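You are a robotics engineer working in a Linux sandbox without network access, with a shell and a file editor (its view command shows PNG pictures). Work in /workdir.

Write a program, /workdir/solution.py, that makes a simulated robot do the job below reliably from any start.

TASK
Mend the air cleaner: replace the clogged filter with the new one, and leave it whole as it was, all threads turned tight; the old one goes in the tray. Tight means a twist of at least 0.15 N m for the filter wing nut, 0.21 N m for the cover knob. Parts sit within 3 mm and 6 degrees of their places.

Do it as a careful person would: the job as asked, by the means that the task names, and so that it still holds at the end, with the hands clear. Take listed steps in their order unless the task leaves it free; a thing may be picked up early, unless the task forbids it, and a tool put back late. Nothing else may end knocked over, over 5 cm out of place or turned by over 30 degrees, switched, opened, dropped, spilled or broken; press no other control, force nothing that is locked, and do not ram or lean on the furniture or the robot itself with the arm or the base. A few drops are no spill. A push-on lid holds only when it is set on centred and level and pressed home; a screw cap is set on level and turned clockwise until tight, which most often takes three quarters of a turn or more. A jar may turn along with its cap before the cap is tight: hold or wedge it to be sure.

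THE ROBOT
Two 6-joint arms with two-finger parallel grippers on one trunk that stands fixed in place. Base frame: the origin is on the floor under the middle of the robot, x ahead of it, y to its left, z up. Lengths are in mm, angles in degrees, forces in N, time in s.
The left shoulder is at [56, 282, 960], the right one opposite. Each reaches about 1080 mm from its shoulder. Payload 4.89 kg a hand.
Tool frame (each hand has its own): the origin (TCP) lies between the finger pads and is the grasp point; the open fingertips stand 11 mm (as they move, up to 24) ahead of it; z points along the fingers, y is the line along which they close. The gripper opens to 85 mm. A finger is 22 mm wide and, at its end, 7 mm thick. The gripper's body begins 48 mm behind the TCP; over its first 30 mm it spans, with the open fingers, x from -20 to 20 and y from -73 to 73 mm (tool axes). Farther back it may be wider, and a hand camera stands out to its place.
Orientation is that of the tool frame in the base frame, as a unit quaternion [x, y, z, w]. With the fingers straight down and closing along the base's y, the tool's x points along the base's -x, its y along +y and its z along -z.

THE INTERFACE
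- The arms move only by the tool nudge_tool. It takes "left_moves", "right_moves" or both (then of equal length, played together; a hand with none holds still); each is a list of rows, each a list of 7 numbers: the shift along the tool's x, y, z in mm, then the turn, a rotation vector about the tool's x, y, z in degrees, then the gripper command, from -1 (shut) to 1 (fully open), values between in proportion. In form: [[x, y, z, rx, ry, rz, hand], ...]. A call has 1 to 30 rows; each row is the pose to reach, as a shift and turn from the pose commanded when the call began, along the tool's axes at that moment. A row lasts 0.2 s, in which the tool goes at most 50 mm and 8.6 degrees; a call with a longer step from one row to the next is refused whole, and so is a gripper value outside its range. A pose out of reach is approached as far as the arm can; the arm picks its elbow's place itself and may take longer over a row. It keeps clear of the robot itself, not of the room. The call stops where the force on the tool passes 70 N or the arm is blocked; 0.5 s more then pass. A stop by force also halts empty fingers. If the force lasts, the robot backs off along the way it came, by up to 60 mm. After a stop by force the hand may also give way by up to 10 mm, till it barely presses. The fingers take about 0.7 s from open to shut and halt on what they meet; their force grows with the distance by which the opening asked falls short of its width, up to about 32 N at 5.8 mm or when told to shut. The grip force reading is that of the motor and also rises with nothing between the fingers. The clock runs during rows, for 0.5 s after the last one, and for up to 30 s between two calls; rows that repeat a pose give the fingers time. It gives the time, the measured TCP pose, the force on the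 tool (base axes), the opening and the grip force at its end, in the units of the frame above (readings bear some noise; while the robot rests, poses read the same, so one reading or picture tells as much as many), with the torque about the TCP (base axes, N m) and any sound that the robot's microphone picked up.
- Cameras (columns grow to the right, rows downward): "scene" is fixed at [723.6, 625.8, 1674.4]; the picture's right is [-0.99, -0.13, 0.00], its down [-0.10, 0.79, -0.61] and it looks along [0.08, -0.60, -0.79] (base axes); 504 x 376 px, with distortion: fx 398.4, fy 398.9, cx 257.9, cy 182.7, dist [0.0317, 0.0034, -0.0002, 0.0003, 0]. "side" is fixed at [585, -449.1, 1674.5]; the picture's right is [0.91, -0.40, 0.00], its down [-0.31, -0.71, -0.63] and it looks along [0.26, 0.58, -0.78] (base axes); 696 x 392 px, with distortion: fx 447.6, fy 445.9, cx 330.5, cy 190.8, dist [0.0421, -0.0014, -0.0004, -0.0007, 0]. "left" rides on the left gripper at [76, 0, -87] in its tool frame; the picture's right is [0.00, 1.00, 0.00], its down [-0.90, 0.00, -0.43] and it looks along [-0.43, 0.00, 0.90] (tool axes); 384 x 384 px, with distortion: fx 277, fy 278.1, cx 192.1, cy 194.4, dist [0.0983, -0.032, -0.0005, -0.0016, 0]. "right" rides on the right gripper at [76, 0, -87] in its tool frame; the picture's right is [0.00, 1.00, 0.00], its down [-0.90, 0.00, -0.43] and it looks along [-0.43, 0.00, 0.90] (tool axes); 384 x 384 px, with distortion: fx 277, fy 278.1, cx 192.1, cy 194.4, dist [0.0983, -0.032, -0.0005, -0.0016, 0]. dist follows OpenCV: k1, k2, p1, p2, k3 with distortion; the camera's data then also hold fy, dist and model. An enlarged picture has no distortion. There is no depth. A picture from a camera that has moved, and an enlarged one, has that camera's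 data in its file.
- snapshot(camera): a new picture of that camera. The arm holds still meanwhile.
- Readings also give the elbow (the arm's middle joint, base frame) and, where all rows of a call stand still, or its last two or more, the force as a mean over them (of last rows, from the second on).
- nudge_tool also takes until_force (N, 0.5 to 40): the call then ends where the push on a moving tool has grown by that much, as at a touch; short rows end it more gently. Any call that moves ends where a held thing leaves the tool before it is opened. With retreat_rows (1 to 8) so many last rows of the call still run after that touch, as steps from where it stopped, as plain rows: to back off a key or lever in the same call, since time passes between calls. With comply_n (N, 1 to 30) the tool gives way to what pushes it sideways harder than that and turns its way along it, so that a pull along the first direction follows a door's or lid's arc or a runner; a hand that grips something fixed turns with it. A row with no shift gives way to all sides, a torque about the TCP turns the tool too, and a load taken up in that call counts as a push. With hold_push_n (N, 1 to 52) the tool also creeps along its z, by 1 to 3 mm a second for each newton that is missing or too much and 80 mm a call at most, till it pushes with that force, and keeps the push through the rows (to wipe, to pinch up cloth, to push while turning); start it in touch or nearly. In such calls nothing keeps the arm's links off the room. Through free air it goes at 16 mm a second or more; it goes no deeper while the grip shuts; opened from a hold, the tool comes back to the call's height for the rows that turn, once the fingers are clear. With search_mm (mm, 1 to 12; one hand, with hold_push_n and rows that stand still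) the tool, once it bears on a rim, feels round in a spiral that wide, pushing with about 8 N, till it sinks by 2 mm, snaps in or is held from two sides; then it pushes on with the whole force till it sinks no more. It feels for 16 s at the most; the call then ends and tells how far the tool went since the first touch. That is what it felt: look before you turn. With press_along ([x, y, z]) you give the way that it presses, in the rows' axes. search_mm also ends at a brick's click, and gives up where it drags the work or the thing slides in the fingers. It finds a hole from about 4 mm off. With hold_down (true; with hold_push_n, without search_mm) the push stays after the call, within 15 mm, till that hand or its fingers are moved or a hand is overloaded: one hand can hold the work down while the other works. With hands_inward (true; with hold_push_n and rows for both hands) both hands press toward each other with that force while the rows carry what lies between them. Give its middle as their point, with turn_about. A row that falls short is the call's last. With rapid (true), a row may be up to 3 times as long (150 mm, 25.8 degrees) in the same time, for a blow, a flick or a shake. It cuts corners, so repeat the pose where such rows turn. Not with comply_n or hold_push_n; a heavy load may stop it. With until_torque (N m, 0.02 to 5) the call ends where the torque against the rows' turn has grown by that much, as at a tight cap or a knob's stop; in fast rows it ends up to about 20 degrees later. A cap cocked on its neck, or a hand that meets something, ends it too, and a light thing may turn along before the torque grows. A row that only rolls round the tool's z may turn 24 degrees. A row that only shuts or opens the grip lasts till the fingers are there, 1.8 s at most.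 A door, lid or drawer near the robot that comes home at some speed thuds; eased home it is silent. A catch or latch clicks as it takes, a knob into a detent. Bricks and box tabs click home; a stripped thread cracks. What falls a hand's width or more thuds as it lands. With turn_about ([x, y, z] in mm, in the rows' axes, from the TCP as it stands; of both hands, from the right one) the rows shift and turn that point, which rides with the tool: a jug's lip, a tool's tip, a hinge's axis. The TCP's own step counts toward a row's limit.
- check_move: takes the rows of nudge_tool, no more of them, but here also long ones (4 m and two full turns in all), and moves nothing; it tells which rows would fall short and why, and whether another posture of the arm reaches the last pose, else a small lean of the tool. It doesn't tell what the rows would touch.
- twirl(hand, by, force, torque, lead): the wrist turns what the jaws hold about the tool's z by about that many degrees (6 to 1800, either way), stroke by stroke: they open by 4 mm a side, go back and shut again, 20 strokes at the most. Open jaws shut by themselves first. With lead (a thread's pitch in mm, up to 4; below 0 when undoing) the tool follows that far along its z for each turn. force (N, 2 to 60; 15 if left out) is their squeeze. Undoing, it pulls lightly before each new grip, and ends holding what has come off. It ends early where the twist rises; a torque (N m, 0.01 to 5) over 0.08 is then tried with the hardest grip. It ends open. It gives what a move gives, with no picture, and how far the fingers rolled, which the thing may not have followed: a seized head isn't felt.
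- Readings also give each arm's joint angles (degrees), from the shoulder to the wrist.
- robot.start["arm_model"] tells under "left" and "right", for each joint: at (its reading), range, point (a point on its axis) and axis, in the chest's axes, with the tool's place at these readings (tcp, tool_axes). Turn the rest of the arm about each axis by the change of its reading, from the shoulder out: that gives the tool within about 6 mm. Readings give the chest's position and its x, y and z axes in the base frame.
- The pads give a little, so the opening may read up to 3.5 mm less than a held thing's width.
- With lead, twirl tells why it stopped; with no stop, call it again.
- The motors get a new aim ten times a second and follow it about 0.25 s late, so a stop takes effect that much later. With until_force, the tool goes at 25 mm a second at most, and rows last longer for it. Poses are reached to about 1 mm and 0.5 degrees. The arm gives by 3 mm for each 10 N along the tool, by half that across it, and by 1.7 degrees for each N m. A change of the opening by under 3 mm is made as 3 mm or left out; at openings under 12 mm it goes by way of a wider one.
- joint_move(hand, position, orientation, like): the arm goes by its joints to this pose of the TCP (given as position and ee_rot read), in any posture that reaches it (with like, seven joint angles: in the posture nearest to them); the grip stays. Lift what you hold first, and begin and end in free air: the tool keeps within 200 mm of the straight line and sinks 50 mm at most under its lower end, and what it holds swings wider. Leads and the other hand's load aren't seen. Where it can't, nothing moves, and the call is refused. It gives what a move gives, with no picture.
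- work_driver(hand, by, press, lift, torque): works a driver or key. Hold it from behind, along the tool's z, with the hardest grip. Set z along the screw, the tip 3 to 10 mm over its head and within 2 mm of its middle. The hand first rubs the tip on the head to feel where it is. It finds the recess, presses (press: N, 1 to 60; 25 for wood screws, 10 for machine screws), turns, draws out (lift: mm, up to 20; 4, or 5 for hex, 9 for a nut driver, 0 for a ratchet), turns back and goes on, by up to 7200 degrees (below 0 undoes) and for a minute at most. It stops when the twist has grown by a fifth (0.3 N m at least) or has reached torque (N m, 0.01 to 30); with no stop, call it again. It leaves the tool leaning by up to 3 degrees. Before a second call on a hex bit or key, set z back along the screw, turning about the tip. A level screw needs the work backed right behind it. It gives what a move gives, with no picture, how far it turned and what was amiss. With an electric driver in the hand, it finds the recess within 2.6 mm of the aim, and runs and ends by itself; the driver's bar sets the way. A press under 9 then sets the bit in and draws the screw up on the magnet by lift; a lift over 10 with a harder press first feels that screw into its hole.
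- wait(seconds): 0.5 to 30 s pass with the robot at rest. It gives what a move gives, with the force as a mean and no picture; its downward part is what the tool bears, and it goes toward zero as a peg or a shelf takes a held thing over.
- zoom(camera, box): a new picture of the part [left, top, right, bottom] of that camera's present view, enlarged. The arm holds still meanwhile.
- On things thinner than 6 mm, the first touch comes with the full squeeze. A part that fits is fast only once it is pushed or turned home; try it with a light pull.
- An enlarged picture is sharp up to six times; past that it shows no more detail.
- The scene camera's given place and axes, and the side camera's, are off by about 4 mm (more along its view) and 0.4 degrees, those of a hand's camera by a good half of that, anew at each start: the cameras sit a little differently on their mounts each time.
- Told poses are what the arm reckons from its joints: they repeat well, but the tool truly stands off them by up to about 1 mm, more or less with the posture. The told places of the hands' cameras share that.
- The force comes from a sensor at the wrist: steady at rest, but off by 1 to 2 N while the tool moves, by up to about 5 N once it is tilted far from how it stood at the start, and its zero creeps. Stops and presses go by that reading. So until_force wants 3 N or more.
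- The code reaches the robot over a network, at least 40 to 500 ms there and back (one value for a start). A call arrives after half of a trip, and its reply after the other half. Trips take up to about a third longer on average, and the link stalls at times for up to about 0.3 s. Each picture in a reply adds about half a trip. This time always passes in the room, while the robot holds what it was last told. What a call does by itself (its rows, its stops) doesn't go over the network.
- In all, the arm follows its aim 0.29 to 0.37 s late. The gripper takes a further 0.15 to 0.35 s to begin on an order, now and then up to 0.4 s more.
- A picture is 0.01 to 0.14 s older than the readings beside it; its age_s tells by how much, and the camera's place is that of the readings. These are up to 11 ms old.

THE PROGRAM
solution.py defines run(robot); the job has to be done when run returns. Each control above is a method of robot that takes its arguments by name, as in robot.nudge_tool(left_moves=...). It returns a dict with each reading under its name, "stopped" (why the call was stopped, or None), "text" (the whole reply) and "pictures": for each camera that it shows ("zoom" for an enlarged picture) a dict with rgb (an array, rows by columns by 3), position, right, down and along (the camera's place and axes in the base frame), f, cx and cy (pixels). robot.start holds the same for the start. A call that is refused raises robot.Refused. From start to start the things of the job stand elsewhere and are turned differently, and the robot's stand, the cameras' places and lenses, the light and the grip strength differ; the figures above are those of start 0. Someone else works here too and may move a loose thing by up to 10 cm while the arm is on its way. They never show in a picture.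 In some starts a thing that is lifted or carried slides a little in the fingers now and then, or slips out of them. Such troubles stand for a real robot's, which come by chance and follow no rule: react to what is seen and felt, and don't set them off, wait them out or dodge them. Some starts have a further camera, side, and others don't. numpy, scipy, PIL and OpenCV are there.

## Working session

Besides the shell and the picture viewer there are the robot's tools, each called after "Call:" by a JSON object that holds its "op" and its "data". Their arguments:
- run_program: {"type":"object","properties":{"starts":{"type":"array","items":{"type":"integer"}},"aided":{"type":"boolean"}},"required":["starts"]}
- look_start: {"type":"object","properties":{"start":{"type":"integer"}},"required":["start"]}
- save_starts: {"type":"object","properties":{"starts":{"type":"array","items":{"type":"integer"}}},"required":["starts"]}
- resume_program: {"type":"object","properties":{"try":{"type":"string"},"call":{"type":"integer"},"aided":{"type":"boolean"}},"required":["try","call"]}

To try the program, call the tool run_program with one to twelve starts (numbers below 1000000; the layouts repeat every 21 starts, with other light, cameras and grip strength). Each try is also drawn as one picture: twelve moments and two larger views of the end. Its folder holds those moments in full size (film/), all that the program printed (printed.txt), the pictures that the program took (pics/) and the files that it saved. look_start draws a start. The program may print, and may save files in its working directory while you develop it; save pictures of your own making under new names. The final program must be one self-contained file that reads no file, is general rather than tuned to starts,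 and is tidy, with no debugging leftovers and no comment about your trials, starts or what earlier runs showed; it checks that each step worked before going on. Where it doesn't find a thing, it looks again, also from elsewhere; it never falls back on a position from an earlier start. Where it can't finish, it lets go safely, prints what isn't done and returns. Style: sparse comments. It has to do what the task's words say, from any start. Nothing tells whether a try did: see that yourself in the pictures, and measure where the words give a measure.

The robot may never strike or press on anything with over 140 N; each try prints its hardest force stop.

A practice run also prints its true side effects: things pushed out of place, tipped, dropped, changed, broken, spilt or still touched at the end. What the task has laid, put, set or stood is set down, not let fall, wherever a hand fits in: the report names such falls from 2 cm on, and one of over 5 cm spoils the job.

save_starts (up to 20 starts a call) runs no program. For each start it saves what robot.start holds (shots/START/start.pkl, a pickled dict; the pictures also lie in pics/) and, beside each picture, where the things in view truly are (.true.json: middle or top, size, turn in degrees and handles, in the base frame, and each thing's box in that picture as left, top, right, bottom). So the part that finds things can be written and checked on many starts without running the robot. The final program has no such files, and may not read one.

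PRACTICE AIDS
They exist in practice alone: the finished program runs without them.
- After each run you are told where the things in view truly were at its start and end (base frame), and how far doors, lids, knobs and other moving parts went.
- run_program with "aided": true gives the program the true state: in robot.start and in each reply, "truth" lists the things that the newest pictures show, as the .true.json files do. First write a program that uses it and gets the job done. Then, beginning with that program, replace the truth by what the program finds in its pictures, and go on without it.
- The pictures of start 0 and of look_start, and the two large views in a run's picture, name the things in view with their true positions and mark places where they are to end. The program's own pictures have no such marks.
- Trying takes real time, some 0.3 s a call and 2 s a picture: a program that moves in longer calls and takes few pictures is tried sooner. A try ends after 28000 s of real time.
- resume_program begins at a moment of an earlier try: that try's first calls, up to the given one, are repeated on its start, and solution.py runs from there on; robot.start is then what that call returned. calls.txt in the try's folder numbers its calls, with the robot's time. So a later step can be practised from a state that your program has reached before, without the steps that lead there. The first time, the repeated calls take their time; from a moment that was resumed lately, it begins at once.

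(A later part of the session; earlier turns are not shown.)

```bash
cd /workdir; ls; ls runs | tail -5; cat src/00_head.py src/10_vision.py src/20_parts.py
```

```text
base.py
build.sh
cal.pkl
cal1.py
cal2.py
collect15.py
debug_tail.py
dev.py
eng.py
lg.py
lk.py
mont.py
pics
runs
shots
solution.py
src
src_v1
start0
t1.py
t10.py
t11.py
t2.py
t3.py
t4.py
t5.py
t6.py
t7.py
t8.py
t9.py
t_motion.py
v
w.sh
x_drop.py
x_probe.py
020_start3
020_start34
020_start35
020_start38
020_start5
"""Replace an air cleaner's filter: undo knob, cover and wing nut, swap the filter, build it up again.

Parts are found by fitting edge models to the pictures. Heights in the models count from the table top.
A stance of a hand is [x, y, z, yaw, lean]; a positive lean tips the fingers away from the camera's side.
"""
import functools
import itertools
from typing import NamedTuple

import cv2
import numpy as np
from scipy.spatial import ConvexHull
from scipy.spatial.transform import Rotation as Rot

UP = np.array([0.0, 0.0, 1.0])
PAD = 80            # border round the edge maps, px
BENCH = 740.0       # first guess of the table's height, until it has been felt
STUD_TOP = 206.0
BITE = 12.0         # how far the fingertips pass the place where they grip
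SKIM = 2.0          # how near they come to what a part rests on
TIGHT = 0.45        # N m
SURE = 0.45         # share of a model's edges that a picture has to show


class Mishap(Exception):
    """A step went wrong in a way that another look and another try may mend."""


class Unfinished(Exception):
    """The job can't be finished."""


def unit(v):
    return v / np.maximum(np.linalg.norm(v, axis=-1, keepdims=True), 1e-9)


def turned(yaw, pitch=0.0):
    return Rot.from_euler('ZY', [yaw, pitch], degrees=True).as_matrix()


def apart(a, b):
    return np.hypot(a[..., 0] - b[..., 0], a[..., 1] - b[..., 1])


class Pose(NamedTuple):
    R: np.ndarray
    t: np.ndarray

    def __call__(self, points):
        return points @ self.R.T + self.t

    def __matmul__(self, other):
        return Pose(self.R @ other.R, self(other.t))

    def inverse(self):
        return Pose(self.R.T, -self.R.T @ self.t)

    def shifted(self, by):
        return Pose(self.R, self.t + by)

    @property
    def yaw(self):
        return np.degrees(np.arctan2(-self.R[0, 1], self.R[1, 1]))

    @property
    def tilt(self):
        return np.degrees(np.arccos(np.clip(self.R[2, 2], -1, 1)))


def ring(r, z, n=32):
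    a = np.arange(n) * 2 * np.pi / n
    return np.c_[r * np.cos(a), r * np.sin(a), np.full(n, z)]


def lathe(*profile):
    return np.vstack([ring(r, z) for r, z in profile])


def block(xs, ys, zs):
    return np.array(list(itertools.product(xs, ys, zs)), float)


def faces(points):
    return np.unique(ConvexHull(points).equations.round(5), axis=0)


def hidden(planes, eye, points):
    """Which points a convex body, given by its face planes, hides from the eye."""
    a = planes[:, :3] @ eye + planes[:, 3]
    b = points @ planes[:, :3].T + planes[:, 3] + 0.15
    t = a / np.where(np.abs(a - b) < 1e-9, 1e-9, a - b)
    enter = np.where(a > b, t, 0).max(1)
    leave = np.where(a < b, t, 1).min(1)
    return np.maximum(enter, 0) < np.minimum(leave, 1)


class Shape:
    """Convex pieces with points along their edges; rims are the (radius, height, facing) of holes."""

    def __init__(self, pieces, rims=(), spacing=1.5):
        self.pieces, self.corners, rows = pieces, np.vstack(pieces), []
        self.planes = [faces(piece) for piece in pieces]
        self.middle = UP * self.corners[:, 2].max() / 2
        self.radius = np.linalg.norm(self.corners - self.middle, axis=1).max()
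        for piece in pieces:
            hull = ConvexHull(piece)
            for i, k in itertools.product(range(len(hull.simplices)), range(3)):
                j = hull.neighbors[i, k]
                normals = hull.equations[[i, j], :3]
                if j > i and normals[0] @ normals[1] < 0.9999:
                    a, b = piece[np.delete(hull.simplices[i], k)]
                    n = max(1, round(np.linalg.norm(b - a) / spacing))
                    rows += [[a + (b - a) * (m + 0.5) / n, unit(b - a), *normals] for m in range(n)]
        for r, z, facing in rims:
            rows += [[p, np.cross(UP, p) / r, UP * facing, UP * facing] for p in ring(r, z, 24)]
        self.points, self.tangents, self.face_a, self.face_b = np.array(rows).transpose(1, 0, 2)
        bend = (self.face_a * self.face_b).sum(1)
        self.sharp = (bend < 0.75) | (bend == 1)
        self.weights = np.where(bend == 1, 4.0, 1.0)

    def foot(self, pose):
        """The point under the middle that is level with the lowest corner."""
        return np.r_[pose(self.middle)[:2], pose(self.corners)[:, 2].min()]

    def resting(self, R, spot):
        pose = Pose(R, np.zeros(3))
        return pose.shifted(spot - self.foot(pose))

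    def edges(self, view, pose):
        """Indices of the edge points that the shape itself doesn't hide."""
        eye = pose.inverse()(view.position)
        a = ((eye - self.points) * self.face_a).sum(1) > 0
        b = ((eye - self.points) * self.face_b).sum(1) > 0
        i = np.flatnonzero((a ^ b) | (a & self.sharp))
        for planes in self.planes:
            i = i[~hidden(planes, eye, self.points[i])]
        return i


class View:
    """A picture with its camera. Lens is the camera's error: shift (3), turn (3), focal length (%)."""

    def __init__(self, picture, lens, screens=()):
        self.picture, self.rgb, self.screens = picture, picture['rgb'], screens
        self.size = np.array(self.rgb.shape[1::-1])
        self.centre = np.array([picture['cx'], picture['cy']])
        self.dist = np.array(picture.get('dist', (0, 0, 0, 0)), float)
        self.calibrate(lens)

    def calibrate(self, lens):
        told = np.array([self.picture[k] for k in ('right', 'down', 'along')])
        self.lens = lens
        self.position = self.picture['position'] + lens[:3] @ told
        self.axes = Rot.from_rotvec(lens[3:6], degrees=True).as_matrix() @ told
        self.f = np.array([self.picture['f'], self.picture.get('fy', self.picture['f'])]) * (1 + lens[6] / 100)

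    def shrunk(self, k):
        small = dict(self.picture, rgb=cv2.resize(self.rgb, None, fx=k, fy=k, interpolation=cv2.INTER_AREA))
        small.update({key: small[key] * k for key in ('f', 'fy') if key in small})
        small['cx'], small['cy'] = (self.centre + 0.5) * k - 0.5
        return View(small, self.lens, self.screens)

    def project(self, points):
        q = (points - self.position) @ self.axes.T
        xy = q[..., :2] / np.maximum(q[..., 2:], 1.0)
        r2 = np.minimum((xy ** 2).sum(-1, keepdims=True), 1.2)
        k1, k2, p1, p2 = self.dist[:4]
        p = np.array([p2, p1])
        return self.centre + self.f * (xy * (1 + k1 * r2 + k2 * r2 ** 2 + 2 * (xy @ p)[..., None]) + r2 * p)

    def at_height(self, pixel, z):
        xy = cv2.undistortPoints(((pixel - self.centre) / self.f).reshape(1, 1, 2), np.eye(3), self.dist)
        ray = np.append(xy, 1) @ self.axes
        return self.position + ray * (z - self.position[2]) / min(ray[2], -0.05)

    def scale(self, point):
        return self.f[0] / max((point - self.position) @ self.axes[2], 1.0)

    def shows(self, points):
        uv = self.project(points)
        ok = ((uv > 3) & (uv < self.size - 4)).all(-1)
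        for planes in self.screens:
            ok &= ~hidden(planes, self.position, points)
        return ok

    def tones_at(self, points):
        return sample(self.tones, self.project(points))

    def tones(self):
        """Log brightness, greenness and warmth."""
        r, g, b = cv2.split(cv2.GaussianBlur(np.log(self.rgb.astype(np.float32) + 6), (0, 0), 0.9))
        return cv2.merge([(r + g + b) / 3, 3 * (g - (r + b) / 2), 1.2 * (r - b)])

    def edge_maps(self):
        """For eight directions, how much more an edge stands out near each pixel than round about."""
        gx, gy = cv2.Sobel(self.tones, -1, 1, 0, scale=0.25), cv2.Sobel(self.tones, -1, 0, 1, scale=0.25)
        slopes = [np.linalg.norm(gx * np.cos(a) + gy * np.sin(a), axis=-1) for a in np.arange(8) * np.pi / 8]
        maps = [edginess(slopes[k], slopes[k - 4]).astype(np.float32) for k in range(8)]
        maps = [(m + cv2.dilate(m, None)) / 2 for m in maps]
        return np.array([np.pad(m - 0.7 * cv2.GaussianBlur(m, (0, 0), 6), (PAD, 2 * PAD)) for m in maps])


def edginess(across, lengthwise):
    strength = np.maximum(across - 1.5 * lengthwise, 0) ** 2
    return strength / (strength + 0.07 ** 2)


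def sample(image, uv):
    flat = np.ascontiguousarray(uv, np.float32).reshape(-1, uv.shape[-2], 2)
    out = cv2.remap(image, flat, None, cv2.INTER_LINEAR, borderMode=cv2.BORDER_REPLICATE)
    return out.reshape(*uv.shape[:-1], *image.shape[2:])


def outline(view, shape, pose, i):
    """Pixels of these edge points and the edges' directions there."""
    uv = view.project(pose(shape.points[i]))
    return uv, unit(view.project(pose(shape.points[i] + shape.tangents[i])) - uv)


def match_edges(view, shape, pose, i, reach):
    """For each edge point: the normal in the picture, the best edge pixel along it, and its merit."""
    uv, along = outline(view, shape, pose, i)
    normal = along[:, ::-1] * [1, -1]
    steps = np.arange(-np.ceil(2 * reach) - 2, np.ceil(2 * reach) + 2.1, 0.5)
    line = uv[:, None] + steps[:, None] * normal[:, None]
    profile = np.stack([sample(view.tones, line + k * along[:, None]) for k in (-2, -1, 0, 1, 2)])
    across = np.linalg.norm((profile[:, :, 4:] - profile[:, :, :-4]).mean(0), axis=-1)
    lengthwise = np.linalg.norm((profile[3:] - profile[:2]).mean(0), axis=-1)[:, 3:-3] * 2 / 3
    a, b, c = across[:, :-2], across[:, 1:-1], across[:, 2:]
    offset = steps[3:-3] + 0.25 * (a - c) / np.minimum(a - 2 * b + c, -1e-6)
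    merit = edginess(b, lengthwise) * ((b > a) & (b >= c)) * np.exp(-0.5 * (offset / reach) ** 2)
    best = (np.arange(len(i)), (merit * b ** 0.3).argmax(1))
    return normal, uv + normal * np.where(merit[best] > 0, offset[best], 0)[:, None], merit[best]


def fit(views, shape, pose, spread, axes=np.eye(3)):
    """Refine a pose; gives it and the share of the shape's edges that the pictures bear out.

    Spread is the doubt in shift and turn along the axes; with seven more numbers the lens is refined too.
    """
    spread = np.array(spread, float)
    pivot = pose(shape.middle)

    def place(x):
        turn = Rot.from_rotvec(axes @ x[3:6], degrees=True).as_matrix()
        return Pose(turn @ pose.R, pivot + axes @ x[:3] + turn @ (pose.t - pivot))

    def misfit(x, view, i, normal, pixels):
        if len(x) > 6:
            view.calibrate(x[6:])
        return ((view.project(place(x)(shape.points[i])) - pixels) * normal).sum(1)

    x = np.r_[np.zeros(6), views[0].lens][:len(spread)]
    for reach in np.geomspace(shape.radius / 16, max(0.45, shape.radius / 70), 6):
        stiffness, pull, merits = np.diag(spread ** -2), x / spread ** 2, []
        for view in views:
            if len(x) > 6:
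                view.calibrate(x[6:])
            edges = shape.edges(view, place(x))
            i = edges[view.shows(place(x)(shape.points[edges]))]
            if len(i) < max(20, 0.4 * len(edges)):
                return pose, 0.0
            scale = view.scale(pivot)
            normal, pixels, merit = match_edges(view, shape, place(x), i, max(0.8, reach * scale))
            miss = misfit(x, view, i, normal, pixels)
            slope = np.stack([misfit(x + 0.01 * e, view, i, normal, pixels) - miss for e in np.eye(len(x))]) / 0.01
            weighed = slope * merit / max(scale * reach, 0.8) ** 2
            stiffness, pull = stiffness + weighed @ slope.T, pull + weighed @ miss
            merits.append(np.average(merit, weights=shape.weights[i]))
        x = x - np.linalg.solve(stiffness, pull)
    if len(x) > 6:
        for view in views:
            view.calibrate(x[6:])
    return place(x), float(np.mean(merits))


def score_map(view, shape, rest, centre, radius):
    """How well the shape, shifted level from rest, suits the edges with its middle at each pixel."""
    tile = min(int(view.f[0] / 10) + 1, 48)
    windows = np.lib.stride_tricks.sliding_window_view(view.edge_maps, (tile, tile), (1, 2))
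    score, middle = np.zeros(view.size[::-1] + tile), rest(shape.middle)
    for u, v in itertools.product(range(0, view.size[0], tile), range(0, view.size[1], tile)):
        pixel = np.array([u, v]) + tile / 2
        spot = view.at_height(pixel, middle[2])
        if apart(spot, centre) < radius + tile / view.scale(spot) and view.position[2] > middle[2] + 60:
            pose = rest.shifted(spot - middle)
            i = shape.edges(view, pose)
            uv, along = outline(view, shape, pose, i[::1 + len(i) // 90])
            du, dv = np.clip(np.rint(uv - pixel), -PAD, PAD).astype(int).T
            direction = np.rint(np.arctan2(-along[:, 0], along[:, 1]) * 8 / np.pi).astype(int) % 8
            score[v:v + tile, u:u + tile] = windows[direction, v + PAD + dv, u + PAD + du].mean(0)
    return score


def search(view, shape, rests, centre, radius, count):
    """Scores and poses, best first, that differ from one of rests by a level shift and lie near centre."""
    view = view.shrunk(min(1.0, 32 / (shape.radius * view.scale(view.at_height(view.size / 2, rests[0].t[2])))))
    peaks = []
    for rest in rests:
        score = score_map(view, shape, rest, centre, radius)
        tops = np.argwhere((score == cv2.dilate(score, None)) & (score > 0.15))
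        peaks += [(score[v, u], np.array([u, v]), rest) for v, u in tops]
    found, gap = [], min(radius / 10, 0.6 * shape.radius)
    for score, pixel, rest in sorted(peaks, key=lambda peak: -peak[0]):
        middle = rest(shape.middle)
        spot = view.at_height(pixel, middle[2])
        fresh = all(apart(spot, pose(shape.middle)) > gap for _, pose in found)
        if fresh and apart(spot, centre) < radius and view.shows(spot[None])[0]:
            found.append((score, rest.shifted(spot - middle)))
        if len(found) == count:
            break
    return found


def wing(sign):
    corners = [(5.5, 1.5), (14.5, 5.5), (19, 12.5), (17.5, 19), (12, 19), (5.5, 9.5)]
    return np.array([(sign * x, y, z) for x, z in corners for y in (-1.9, 1.9)])


def rounded_square(half, r, z):
    corner = ring(r, z, 16)
    return corner + np.sign(corner.round(6)) * [half - r, half - r, 0]


KNOB = Shape([lathe((16.2, 5.6), (16.2, 15.6), (14.1, 18)), lathe((8, 0), (8, 6.5))], [(3.3, 0, -1)])
COVER = Shape([lathe((29.1, 0), (29.1, 75.5), (27.6, 80.2), (3.6, 82))], [(3.6, 82, 1), (27, 0, -1)])
FILTER = Shape([lathe((23.8, 0), (23.1, 46.5)), lathe((23.8, 46), (23.6, 49.8))], [(3.9, 49.8, 1), (14, 0, -1)])
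NUT = Shape([lathe((8.4, 0.4), (8.5, 8.6)), wing(1), wing(-1)], [(3.5, 8.6, 1), (3.5, 0.4, -1)])
TRAY = Shape([np.vstack([rounded_square(57, 10, 0), rounded_square(60, 12, 25)])], spacing=3)
CLEANER = Shape(COVER.pieces + [piece + UP * 82 for piece in KNOB.pieces])

# Upright cylinders (x, y, radius, foot, top) round the engine; x runs from the stud to the crankshaft.
ENGINE = np.array([
    (0, 0, 4, 112, STUD_TOP), (0, 0, 33, 104, 118), (0, 0, 24, 90, 104), (0, 0, 18, 44, 90), (0, 0, 14, 32, 44),
    (45, 0, 20, 66, 92), (155, 0, 88, 0, 120), (155, 0, 103, 120, 178), (155, 0, 82, 178, 212),
    (155, 110, 55, 45, 145), (155, 160, 45, 45, 135), (135, -135, 45, 85, 185), (195, -135, 45, 85, 185),
    (10, -40, 12, 70, 100), (35, -65, 14, 70, 100), (65, -90, 16, 72, 110), (90, -110, 18, 78, 120),
    *[(63, y, 12, 0, 38) for y in range(-91, 92, 14)],
    *[(x, y, 26, 0, 38) for x in range(80, 240, 30) for y in (-78, 78)],
    *[(x, y, 18, 0, 25) for x in range(70, 240, 24) for y in (-100, 100)]], float)


class Thing:
    """Something to be found; yaws are those at which it looks different."""

    def __init__(self, name, shape, yaws=(0,)):
        self.name, self.shape, self.yaws = name, shape, yaws
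        self.pose, self.lost, self.on_stud = None, True, False

    @property
    def middle(self):
        return self.pose(self.shape.middle)

    @property
    def foot(self):
        return self.shape.foot(self.pose)

    def attitudes(self):
        """The ways in which it may rest, each in all its yaws."""
        return [[turned(yaw) for yaw in self.yaws]]

    def cylinders(self):
        corners = self.pose(self.shape.corners)
        return [(*self.middle[:2], apart(corners, self.middle).max(), corners[:, 2].min(), corners[:, 2].max())]


class Tray(Thing):
    def cylinders(self):
        rim = [(a, b, 0) for a in np.linspace(-56, 56, 12) for b in (-57, 57)]
        return [(x, y, 5, z, z + 25) for x, y, z in self.pose(np.vstack([rim, np.array(rim)[:, [1, 0, 2]]]))]

    def holds(self, part):
        return np.abs(self.pose.inverse()(part.middle)[:2]).max() < 38


class Part(Thing):
    """A part that goes on the stud, with its foot at the height seat.

    Waists are the heights on it where the jaws take it: upright, on its side and upside down.
    Thread is the length that it is screwed, in strokes from one side of sweep to the other.
    Lies are the tilts and rolls at which it may come to rest on its side.
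    """

    def __init__(self, name, shape, seat, opening, waists, thread=0, sweep=0, lies=((90, 0),), yaws=(0,)):
        super().__init__(name, shape, yaws)
        self.seat, self.opening, self.waists = seat, opening, waists
        self.thread, self.sweep, self.lies = thread, sweep, lies
        self.height, self.width = 2 * shape.middle[2], np.ptp(shape.corners[:, 1])
        self.grip = max(waists[0] - BITE, SKIM) + fingertip(self.width)
        self.fallen = False

    def attitudes(self):
        ways = super().attitudes()
        if self.fallen:
            ways.append([R @ turned(0, 180) for R in ways[0]])
            ways += [[turned(yaw, tilt) @ turned(roll) for yaw in range(0, 360, 15)] for tilt, roll in self.lies]
        return ways

    def span(self, direction):
        return np.ptp(self.pose(self.shape.corners) @ direction)

    def grasp_yaws(self):
        """Yaws of the hand, each with its drawback, at which the jaws close squarely on the part."""
        if 15 < self.pose.tilt < 165:
            square, askew = np.degrees(np.arctan2(self.pose.R[1, 2], self.pose.R[0, 2])), [0]
        elif self.shape is NUT:
            square, askew = self.pose.yaw, [0, -15, 15]
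        else:
            return [(yaw, 0) for yaw in range(-135, 136, 15)]
        return [(square + a + b, abs(a) / 5) for a in askew for b in range(-360, 361, 180) if abs(square + a + b) < 140]

    def grasps(self):
        """Costs, stances and openings that take the part as it rests; those that can right it cost least."""
        waist = self.pose(UP * np.interp(self.pose.tilt, [0, 90, 180], self.waists))
        for (yaw, drawback), lean in itertools.product(self.grasp_yaws(), range(-60, 46, 15)):
            tool = tool_pose([0, 0, 0, yaw, lean])
            width, tips = self.span(tool.R[:, 1]), waist + BITE * tool.R[:, 2]
            tips[2] = max(tips[2], self.foot[2] + SKIM + 11 * abs(tool.R[2, 0]))
            tilt, next_lean = righting(tool.inverse() @ self.pose)
            cost = drawback + tilt / 3 + abs(yaw) / 100 + 4 * (lean != 0) + (abs(lean + 10) + abs(next_lean + 10)) / 20
            for higher in (0, 7, 14) if self.height > 30 else (0,):
                grasp = backed(np.r_[tips + UP * higher, yaw, lean], fingertip(width))
                for k, opening in enumerate(np.minimum([max(self.opening, width + 20), width + 14, width + 9], 84)):
                    yield cost + higher / 3 + 1.5 * k, grasp, opening


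def fingertip(opening):
    return np.interp(opening, [8, 32, 58, 85], [24.4, 23.3, 19.4, 11])


def righting(hold):
    """The least tilt at which a part that is held so can be set down, and the hand's lean for that."""
    upright = np.degrees(np.arctan2(-hold.R[0, 2], -hold.R[2, 2]))
    leans = {turn: (upright + turn + 180) % 360 - 180 for turn in (0, 90, -90, 180)}
    return next((abs(turn), lean) for turn, lean in leans.items() if -68 < lean < 48)
```

```bash
cd /workdir; cat src/30_arm.py src/40_job.py
```

```text
def fingertip(opening):
    return np.interp(opening, [8, 32, 58, 85], [24.4, 23.3, 19.4, 11])


def tool_pose(stance):
    return Pose(turned(stance[3], 180 - stance[4]), np.array(stance[:3], float))


def backed(stance, by):
    return np.r_[stance[:3] - by * tool_pose(stance).R[:, 2], stance[3:]]


def raised(stance, by):
    return np.r_[stance[:3] + by * UP, stance[3:]]


def between(a, b, step, turn=8.0):
    n = int(np.ceil(max(np.linalg.norm(b[:3] - a[:3]) / step, np.hypot(*(b - a)[3:]) / turn, 1)))
    return [a + (b - a) * k / n for k in range(1, n + 1)]


def hand_balls(opening):
    """Balls (x, y, z, radius) in the tool frame that fill out the fingers, gripper, camera and wrist."""
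    tip, half = fingertip(opening), opening / 2
    pads = [(x, half + 4, tip - back, 5.5) for x in (-6, 6) for back in (5, 15, 25)]
    side = np.array(pads + [(0, half + 14, tip - 42, 15), (0, half + 12, tip - 60, 19), (0, 25, -66, 22)])
    body = [(0, 0, -66, 22), (0, 0, -98, 40), (0, 0, -135, 44), (0, 0, -180, 46), (0, 0, -242, 66),
            (45, 0, -112, 25), (78, 0, -98, 34)]
    return np.vstack([side, side * [1, -1, 1, 1], body])


def headroom(stance, balls, table):
    return (tool_pose(stance)(balls[:, :3])[:, 2] - balls[:, 3]).min() - table


def clearance(stances, balls, cylinders):
    centres = np.array([tool_pose(stance)(balls[:, :3]) for stance in stances])[:, :, None]
    radial = apart(centres, cylinders) - cylinders[:, 2]
    upright = np.maximum(cylinders[:, 3] - centres[..., 2], centres[..., 2] - cylinders[:, 4])
    gap = np.hypot(np.maximum(radial, 0), np.maximum(upright, 0)) + np.minimum(np.maximum(radial, upright), 0)
    return (gap - balls[:, 3:]).min()


class Arm:
    def __init__(self, robot, side):
        start = robot.start
        self.robot, self.side, self.reading = robot, side, start
        self.model = {key: np.array(value, float) for key, value in start['arm_model'][side].items()}
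        self.chest = Pose(np.array(start['chest axes']).T, np.array(start['chest position']))
        self.sign = np.sign(self.model['point'][0, 1])
        self.home = np.array([450, 420 * self.sign, 1150, 0, 0])
        self.camera = Camera(robot, side, self)
        self.opening, self.snagged = 85.0, False
        self.held, self.hold, self.gap = None, None, None
        self.sync()

    def read(self, key):
        return np.array(self.reading[f'{self.side}_{key}'], float)

    @property
    def pose(self):
        return Pose(Rot.from_quat(self.read('ee_rot')).as_matrix(), self.read('position'))

    def sync(self):
        """Count further moves from where the tool is, not from where it was sent."""
        self.aim = R, t = self.pose
        self.stance = np.r_[t, self.aim.yaw, np.degrees(np.arctan2(-R[2, 0], -R[2, 2]))]

    def play(self, stances, **options):
        rows, turn = [], np.zeros(3)
        for stance in stances:
            R, t = self.aim.inverse() @ tool_pose(stance)
            short = Rot.from_matrix(R).as_rotvec(degrees=True)
            turn = min(short, short - 360 * unit(short) * np.any(turn), key=lambda way: np.linalg.norm(way - turn))
            rows.append([*t.tolist(), *turn.tolist(), float(self.opening / 42.5 - 1)])
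        self.reading = self.robot.nudge_tool(**{f'{self.side}_moves': rows}, **options)
        self.stance, self.aim = stances[-1], tool_pose(stances[-1])
        stopped = bool(self.reading['stopped']) or np.linalg.norm(self.aim.t - self.pose.t) > 5
        if stopped:
            self.sync()
        if self.held:
            self.held.pose = self.pose @ self.hold
            if self.read('gripper_width') < self.gap - 7:
                part, self.held = self.held, None
                part.lost = part.fallen = True
                raise Mishap(f'the {part.name} slipped out of the fingers')
        return stopped

    def move(self, goal, step=40.0, **options):
        """Go straight to a stance; tells whether the move was cut short."""
        goal = np.array(goal, float)
        unturned = np.r_[goal[:3], self.stance[3], goal[4]]
        if np.abs(unturned - self.stance).max() < 5 and abs(goal[3] - self.stance[3]) > 8 and goal[4] == 0:
            stances = [unturned] + between(unturned, goal, step, 23.0)
        else:
            stances = between(self.stance, goal, step)
        return any(self.play(stances[i:i + 30], **options) for i in range(0, len(stances), 30))

    def settle(self, goal):
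        self.sync()
        self.move(goal)
        for _ in range(3):
            error = goal[:3] - self.pose.t
            if np.abs(error).max() > 0.4:
                self.move(self.stance + np.r_[0.6 * error, 0, 0])
        self.stance, self.aim = goal, tool_pose(goal)

    def jaws(self, opening):
        if opening != self.opening:
            self.opening = opening
            self.play([self.stance])

    def shut(self, part, width):
        opening = self.opening
        self.jaws(0)
        self.gap = self.read('gripper_width')
        if not -6 < self.gap - width < 4:
            part.lost = True
            self.jaws(opening)
            raise Mishap(f"the jaws didn't close on the {part.name}")

    def take(self, part):
        """Count the part between the shut jaws as held; they centre it along their line."""
        hold = self.pose.inverse() @ part.pose
        self.held, self.hold = part, hold.shifted([0, -hold(part.shape.middle)[1], 0])
        part.on_stud = False

    def holds_plainly(self):
        tilt, lean = righting(self.hold)
        return tilt == 0 and abs(lean) < 4

    def release(self, opening):
        self.held = None
        self.jaws(opening)

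    def balls(self):
        if not self.held:
            return hand_balls(self.opening)
        shape = self.held.shape
        points = self.hold(np.vstack([shape.corners[::3], shape.corners[::8] * [0.4, 0.4, 1]]))
        return np.vstack([hand_balls(self.gap), np.c_[points, np.full(len(points), 8.0)]])

    def screens(self):
        """Face planes of the fingers, which hide things from the hand's camera."""
        half = self.read('gripper_width') / 2
        tip = fingertip(2 * half)
        finger = np.vstack([block((-12, 12), (half - 0.3, half + 9), (tip + 1, tip - 38)),
                            block((-16, 16), (half + 1, half + 36), (tip - 45, tip - 70))])
        return [faces(self.pose(finger * [1, side, 1])) for side in (1, -1)]

    def reaches(self, stance):
        model, goal = self.model, self.chest.inverse() @ tool_pose(stance)
        margin = np.array([5, 5, 0, 14, 5, 5, 5])
        angles = model['at']
        for _ in range(14):
            link, columns = Pose(np.eye(3), np.zeros(3)), []
            turns = Rot.from_rotvec(model['axis'] * (angles - model['at'])[:, None], degrees=True).as_matrix()
            for turn, point, axis in zip(turns, model['point'], model['axis']):
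                columns.append((link(point), link.R @ axis))
                link = link @ Pose(turn, point - turn @ point)
            tool = link @ Pose(model['tool_axes'].T, model['tcp'])
            error = np.r_[goal.t - tool.t, 200 * Rot.from_matrix(goal.R @ tool.R.T).as_rotvec()]
            if np.linalg.norm(error) < 1:
                return True
            points, axes = np.array(columns).transpose(1, 0, 2)
            J = np.c_[np.cross(axes, tool.t - points), 200 * axes]
            change = np.degrees(np.linalg.solve(J @ J.T + 30 * np.eye(7), J @ error))
            angles = angles + change * min(1, 40 / np.abs(change).max())
            angles = np.clip(angles, model['range'][:, 0] + margin, model['range'][:, 1] - margin)
        return False


class Camera:
    def __init__(self, robot, name, arm=None):
        self.robot, self.name, self.arm = robot, name, arm
        self.lens, self.latest = np.zeros(7), None
        self.first = first = robot.start['pictures'][name]
        self.mount = Pose(np.array([first[k] for k in ('right', 'down', 'along')]).T, np.array(first['position']))
        if arm:
            self.mount = arm.pose.inverse() @ self.mount

    def view(self, picture, subject=None):
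        screens = self.arm.screens() if self.arm else []
        if self.arm and self.arm.held not in (None, subject):
            screens.append(faces(self.arm.held.pose(self.arm.held.shape.corners)))
        self.latest = View(picture, self.lens, screens)
        return self.latest

    def snapshot(self):
        return self.view(self.robot.snapshot(camera=self.name)['pictures'][self.name])

    def zoom(self, point, radius, subject=None):
        R, t = self.arm.pose @ self.mount if self.arm else self.mount
        whole = View(dict(self.first, position=t, right=R[:, 0], down=R[:, 1], along=R[:, 2]), self.lens)
        half = np.clip(1.15 * radius * whole.scale(point), whole.size.min() / 12, whole.size.min() / 2)
        u, v = np.clip(whole.project(point), half, whole.size - half)
        reply = self.robot.zoom(camera=self.name, box=[int(u - half), int(v - half), int(u + half), int(v + half)])
        return self.view(reply['pictures']['zoom'], subject)


class Workshop:
    """What is known of the bench, and the looking and travelling that every step needs."""

    def __init__(self, robot):
        self.robot = robot
        self.arms = [Arm(robot, 'left'), Arm(robot, 'right')]
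        self.fixed = [Camera(robot, name) for name in ('scene', 'side') if name in robot.start['pictures']]
        self.knob = Part('knob', KNOB, 194, 52, (10.6, 10.6, 10.6), thread=6, sweep=135, lies=((90, 0), (34, 0)))
        self.cover = Part('cover', COVER, 112, 82, (63, 55, 19))
        self.nut = Part('wing nut', NUT, 168, 50, (4.5, 12.5, 4.5), thread=6, sweep=90, yaws=range(0, 180, 12),
                        lies=((90, 70), (90, 90), (90, 110), (120, 90)))
        self.old = Part('clogged filter', FILTER, 118, 72, (38, 32, 12))
        self.new = Part('new filter', FILTER, 118, 72, (38, 32, 12))
        self.tray = Tray('tray', TRAY, range(0, 90, 8))
        self.things = [self.knob, self.cover, self.nut, self.old, self.new, self.tray]
        self.stud, self.heading = np.array([800.0, 0.0, BENCH]), None
        self.cells = np.dstack(np.meshgrid(np.arange(400, 1100, 10), np.arange(-900, 900, 10), [0.0]))
        self.bench_seen = np.zeros(self.cells.shape[:2], bool)

    @property
    def table(self):
        return self.stud[2]

    def obstacles(self, without=None):
        if self.heading is None:
            return np.array([(800, 0, 2000, 0, self.table + 230)])
        engine = ENGINE + [0, 0, 0, self.table, self.table]
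        engine[:, :2] = engine[:, :2] @ turned(self.heading)[:2, :2].T + self.stud[:2]
        around = [thing for thing in self.things if thing.pose and not thing.lost and thing is not without]
        return np.vstack([engine] + [thing.cylinders() for thing in around])

    def route(self, arm, goal):
        """The shortest clear way that rises, crosses and sinks; if need be, it turns upright half way."""
        start, balls = arm.stance, arm.balls()
        if apart(start, goal) < 4 and np.abs(goal - start)[3:].max() < 4:
            return [goal]
        cylinders = np.vstack([self.obstacles(arm.held), (800, 0, 2000, 0, self.table)])
        heights = self.table + np.arange(70, 380, 15)
        tops = [[end] + [raised(end, z - end[2]) for z in heights if z > end[2]] for end in (start, goal)]
        ways = []
        for a, b in itertools.product(*tops):
            x, y, z = *(a + b)[:2] / 2, max(a[2], b[2])
            vias = [[x, y, z], [min(x, self.stud[0] - 150), y, z]]
            options = [[a, b]] + [[a, np.r_[via, a[3], 0], np.r_[via, b[3], 0], b] for via in vias]
            ways += options[2:] if arm.snagged else options
        reaches = functools.cache(lambda stance: stance == tuple(start) or arm.reaches(np.array(stance)))
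        for way in sorted(ways, key=lambda w: np.linalg.norm(np.diff([start, *w, goal], axis=0)[:, :3], axis=1).sum()):
            if clearance(way, balls, cylinders) > 8 and all(reaches(tuple(stance)) for stance in way):
                path = [stance for a, b in zip(way, way[1:]) for stance in between(a, b, 15)]
                if clearance(path, balls, cylinders) > 8 and all(reaches(tuple(stance)) for stance in path[2::3]):
                    return way + [goal]
        return None

    def travel(self, arm, goal, alone=True):
        for other in self.arms:
            if alone and other is not arm and apart(other.stance, other.home) > 20:
                self.travel(other, other.home, alone=False)
        arm.sync()
        way = self.route(arm, np.array(goal, float))
        arm.snagged = False
        if not way:
            raise Mishap('there is no clear way for the arm')
        for stance in way:
            gently = arm.held or apart(stance, arm.stance) < 4
            if np.abs(stance - arm.stance).max() > 0.2 and arm.move(stance, step=18 if gently else 35):
                arm.snagged = True
                raise Mishap('the arm was stopped on its way')

    def note_bench(self, view):
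        points = (self.cells + UP * self.table).reshape(-1, 3)
        green = view.shows(points) & (view.tones_at(points)[:, 1] > 0.17)
        self.bench_seen |= green.reshape(self.bench_seen.shape)

    def inspect(self, camera, thing, pose, radius=16, doubt=0):
        """Best pose and quality of the thing in an enlarged picture of that place; doubt is that of its height."""
        shape, foot = thing.shape, thing.shape.foot(pose)
        view = camera.zoom(pose(shape.middle), shape.radius + radius / 2)
        seeds, fits = [pose], []
        for attitude in thing.attitudes():
            rests = [shape.resting(R, foot) for R in attitude]
            seeds += [seed for _, seed in search(view, shape, rests, foot, radius, 4)]
        for seed in seeds:
            wobble = 6 if 15 < seed.tilt < 165 else 0.1
            fits.append(fit([view], shape, seed, [5, 5, max(doubt, 4), wobble, wobble, 10]))
        pose, quality = max(fits, key=lambda result: result[1])
        if not doubt:
            ray = pose(shape.middle) - view.position
            pose = pose.shifted(ray * (foot[2] - shape.foot(pose)[2]) / ray[2])
        return pose, quality

    def confirm(self, camera, thing, radius=16):
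        """Look closely where the thing should be, and correct its pose."""
        pose, quality = self.inspect(camera, thing, thing.pose, radius)
        if quality < (0.33 if apart(pose(thing.shape.middle), thing.middle) < 5 else SURE):
            thing.lost = True
            raise Mishap(f"the {thing.name} isn't where it was")
        thing.pose = pose

    def viewpoints(self, centre):
        """Yields cameras that see the surroundings of centre, bringing a hand's camera about as needed."""
        yield from [arm.camera for arm in self.arms if apart(arm.stance, arm.home) > 20]
        yield from self.fixed
        for dx, dy, yaw in ((-70, 0, 0), (-170, 0, 0), (-90, 150, -35), (-90, -150, 35), (-120, 320, 0), (-120, -320, 0)):
            for arm in sorted(self.arms, key=lambda a: (not a.held, apart(a.home, centre + [0, dy, 0]))):
                stances = [np.r_[centre[:2] + [dx - back, dy], self.table + 300, yaw, 0] for back in (0, 50, 100)]
                stance = next((s for s in stances if arm.reaches(s) and self.route(arm, s)), None)
                if stance is not None:
                    self.travel(arm, stance)
                    if not arm.held:
                        arm.jaws(85)
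                    yield arm.camera
                    break

    def find(self, thing, heights=(0,), doubt=0):
        shape = thing.shape
        centre, radius = (thing.middle, 350) if thing.pose else (self.stud, 700)
        twins = [other.middle for other in self.things if other.shape is shape and other is not thing and other.pose]
        turns = [R for attitude in thing.attitudes() for R in attitude]
        rests = [shape.resting(R, UP * (self.table + height)) for height in heights for R in turns]

        def possible(spot):
            on_bench = self.bench_seen[apart(self.cells, spot) < shape.radius + 60].any()
            return on_bench and spot[0] > self.stud[0] - 230 and all(apart(spot, twin) > 30 for twin in twins)

        for camera in self.viewpoints(centre):
            view = camera.snapshot()
            self.note_bench(view)
            seeds = [seed for score, seed in search(view, shape, rests, centre, radius, 8) if score > 0.3]
            best, found = SURE + 0.05, None
            for seed in [seed for seed in seeds if possible(seed(shape.middle))][:4]:
                if best < 0.65:
                    pose, quality = self.inspect(camera, thing, seed, 0.4 * shape.radius, doubt)
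                    best, found = (quality, pose) if quality > best else (best, found)
            if found:
                thing.pose, thing.lost, thing.on_stud = found, False, False
                return
        raise Unfinished(f"the {thing.name} can't be found")

    def free_spot(self, arms, near, part):
        """A roomy place on the table, well off its edges, that all these arms reach."""
        seen = cv2.morphologyEx(self.bench_seen.astype(np.uint8), cv2.MORPH_CLOSE, np.ones((3, 3)))
        edge = 10 * cv2.distanceTransform(np.pad(seen, 1), cv2.DIST_L2, 5)[1:-1, 1:-1]
        beside = (edge > 40) & (self.cells[..., 0] > self.stud[0] - 135)
        spots, cylinders = self.cells[beside] + UP * self.table, self.obstacles(part)
        gaps = (apart(spots[:, None], cylinders) - cylinders[:, 2]).min(1)
        room = np.min([edge[beside] / 80, gaps / 95, apart(spots, self.stud) / 170, np.ones(len(spots))], axis=0)
        for i in np.argsort(apart(spots, near) - 500 * room)[::2]:
            stances = [np.r_[spots[i] + UP * z, 0, 0] for z in (200, 20)]
            if gaps[i] > 55 and all(arm.reaches(stance) for stance in stances for arm in arms):
                return spots[i]
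        raise Unfinished(f'there is no free place for the {part.name}')
```

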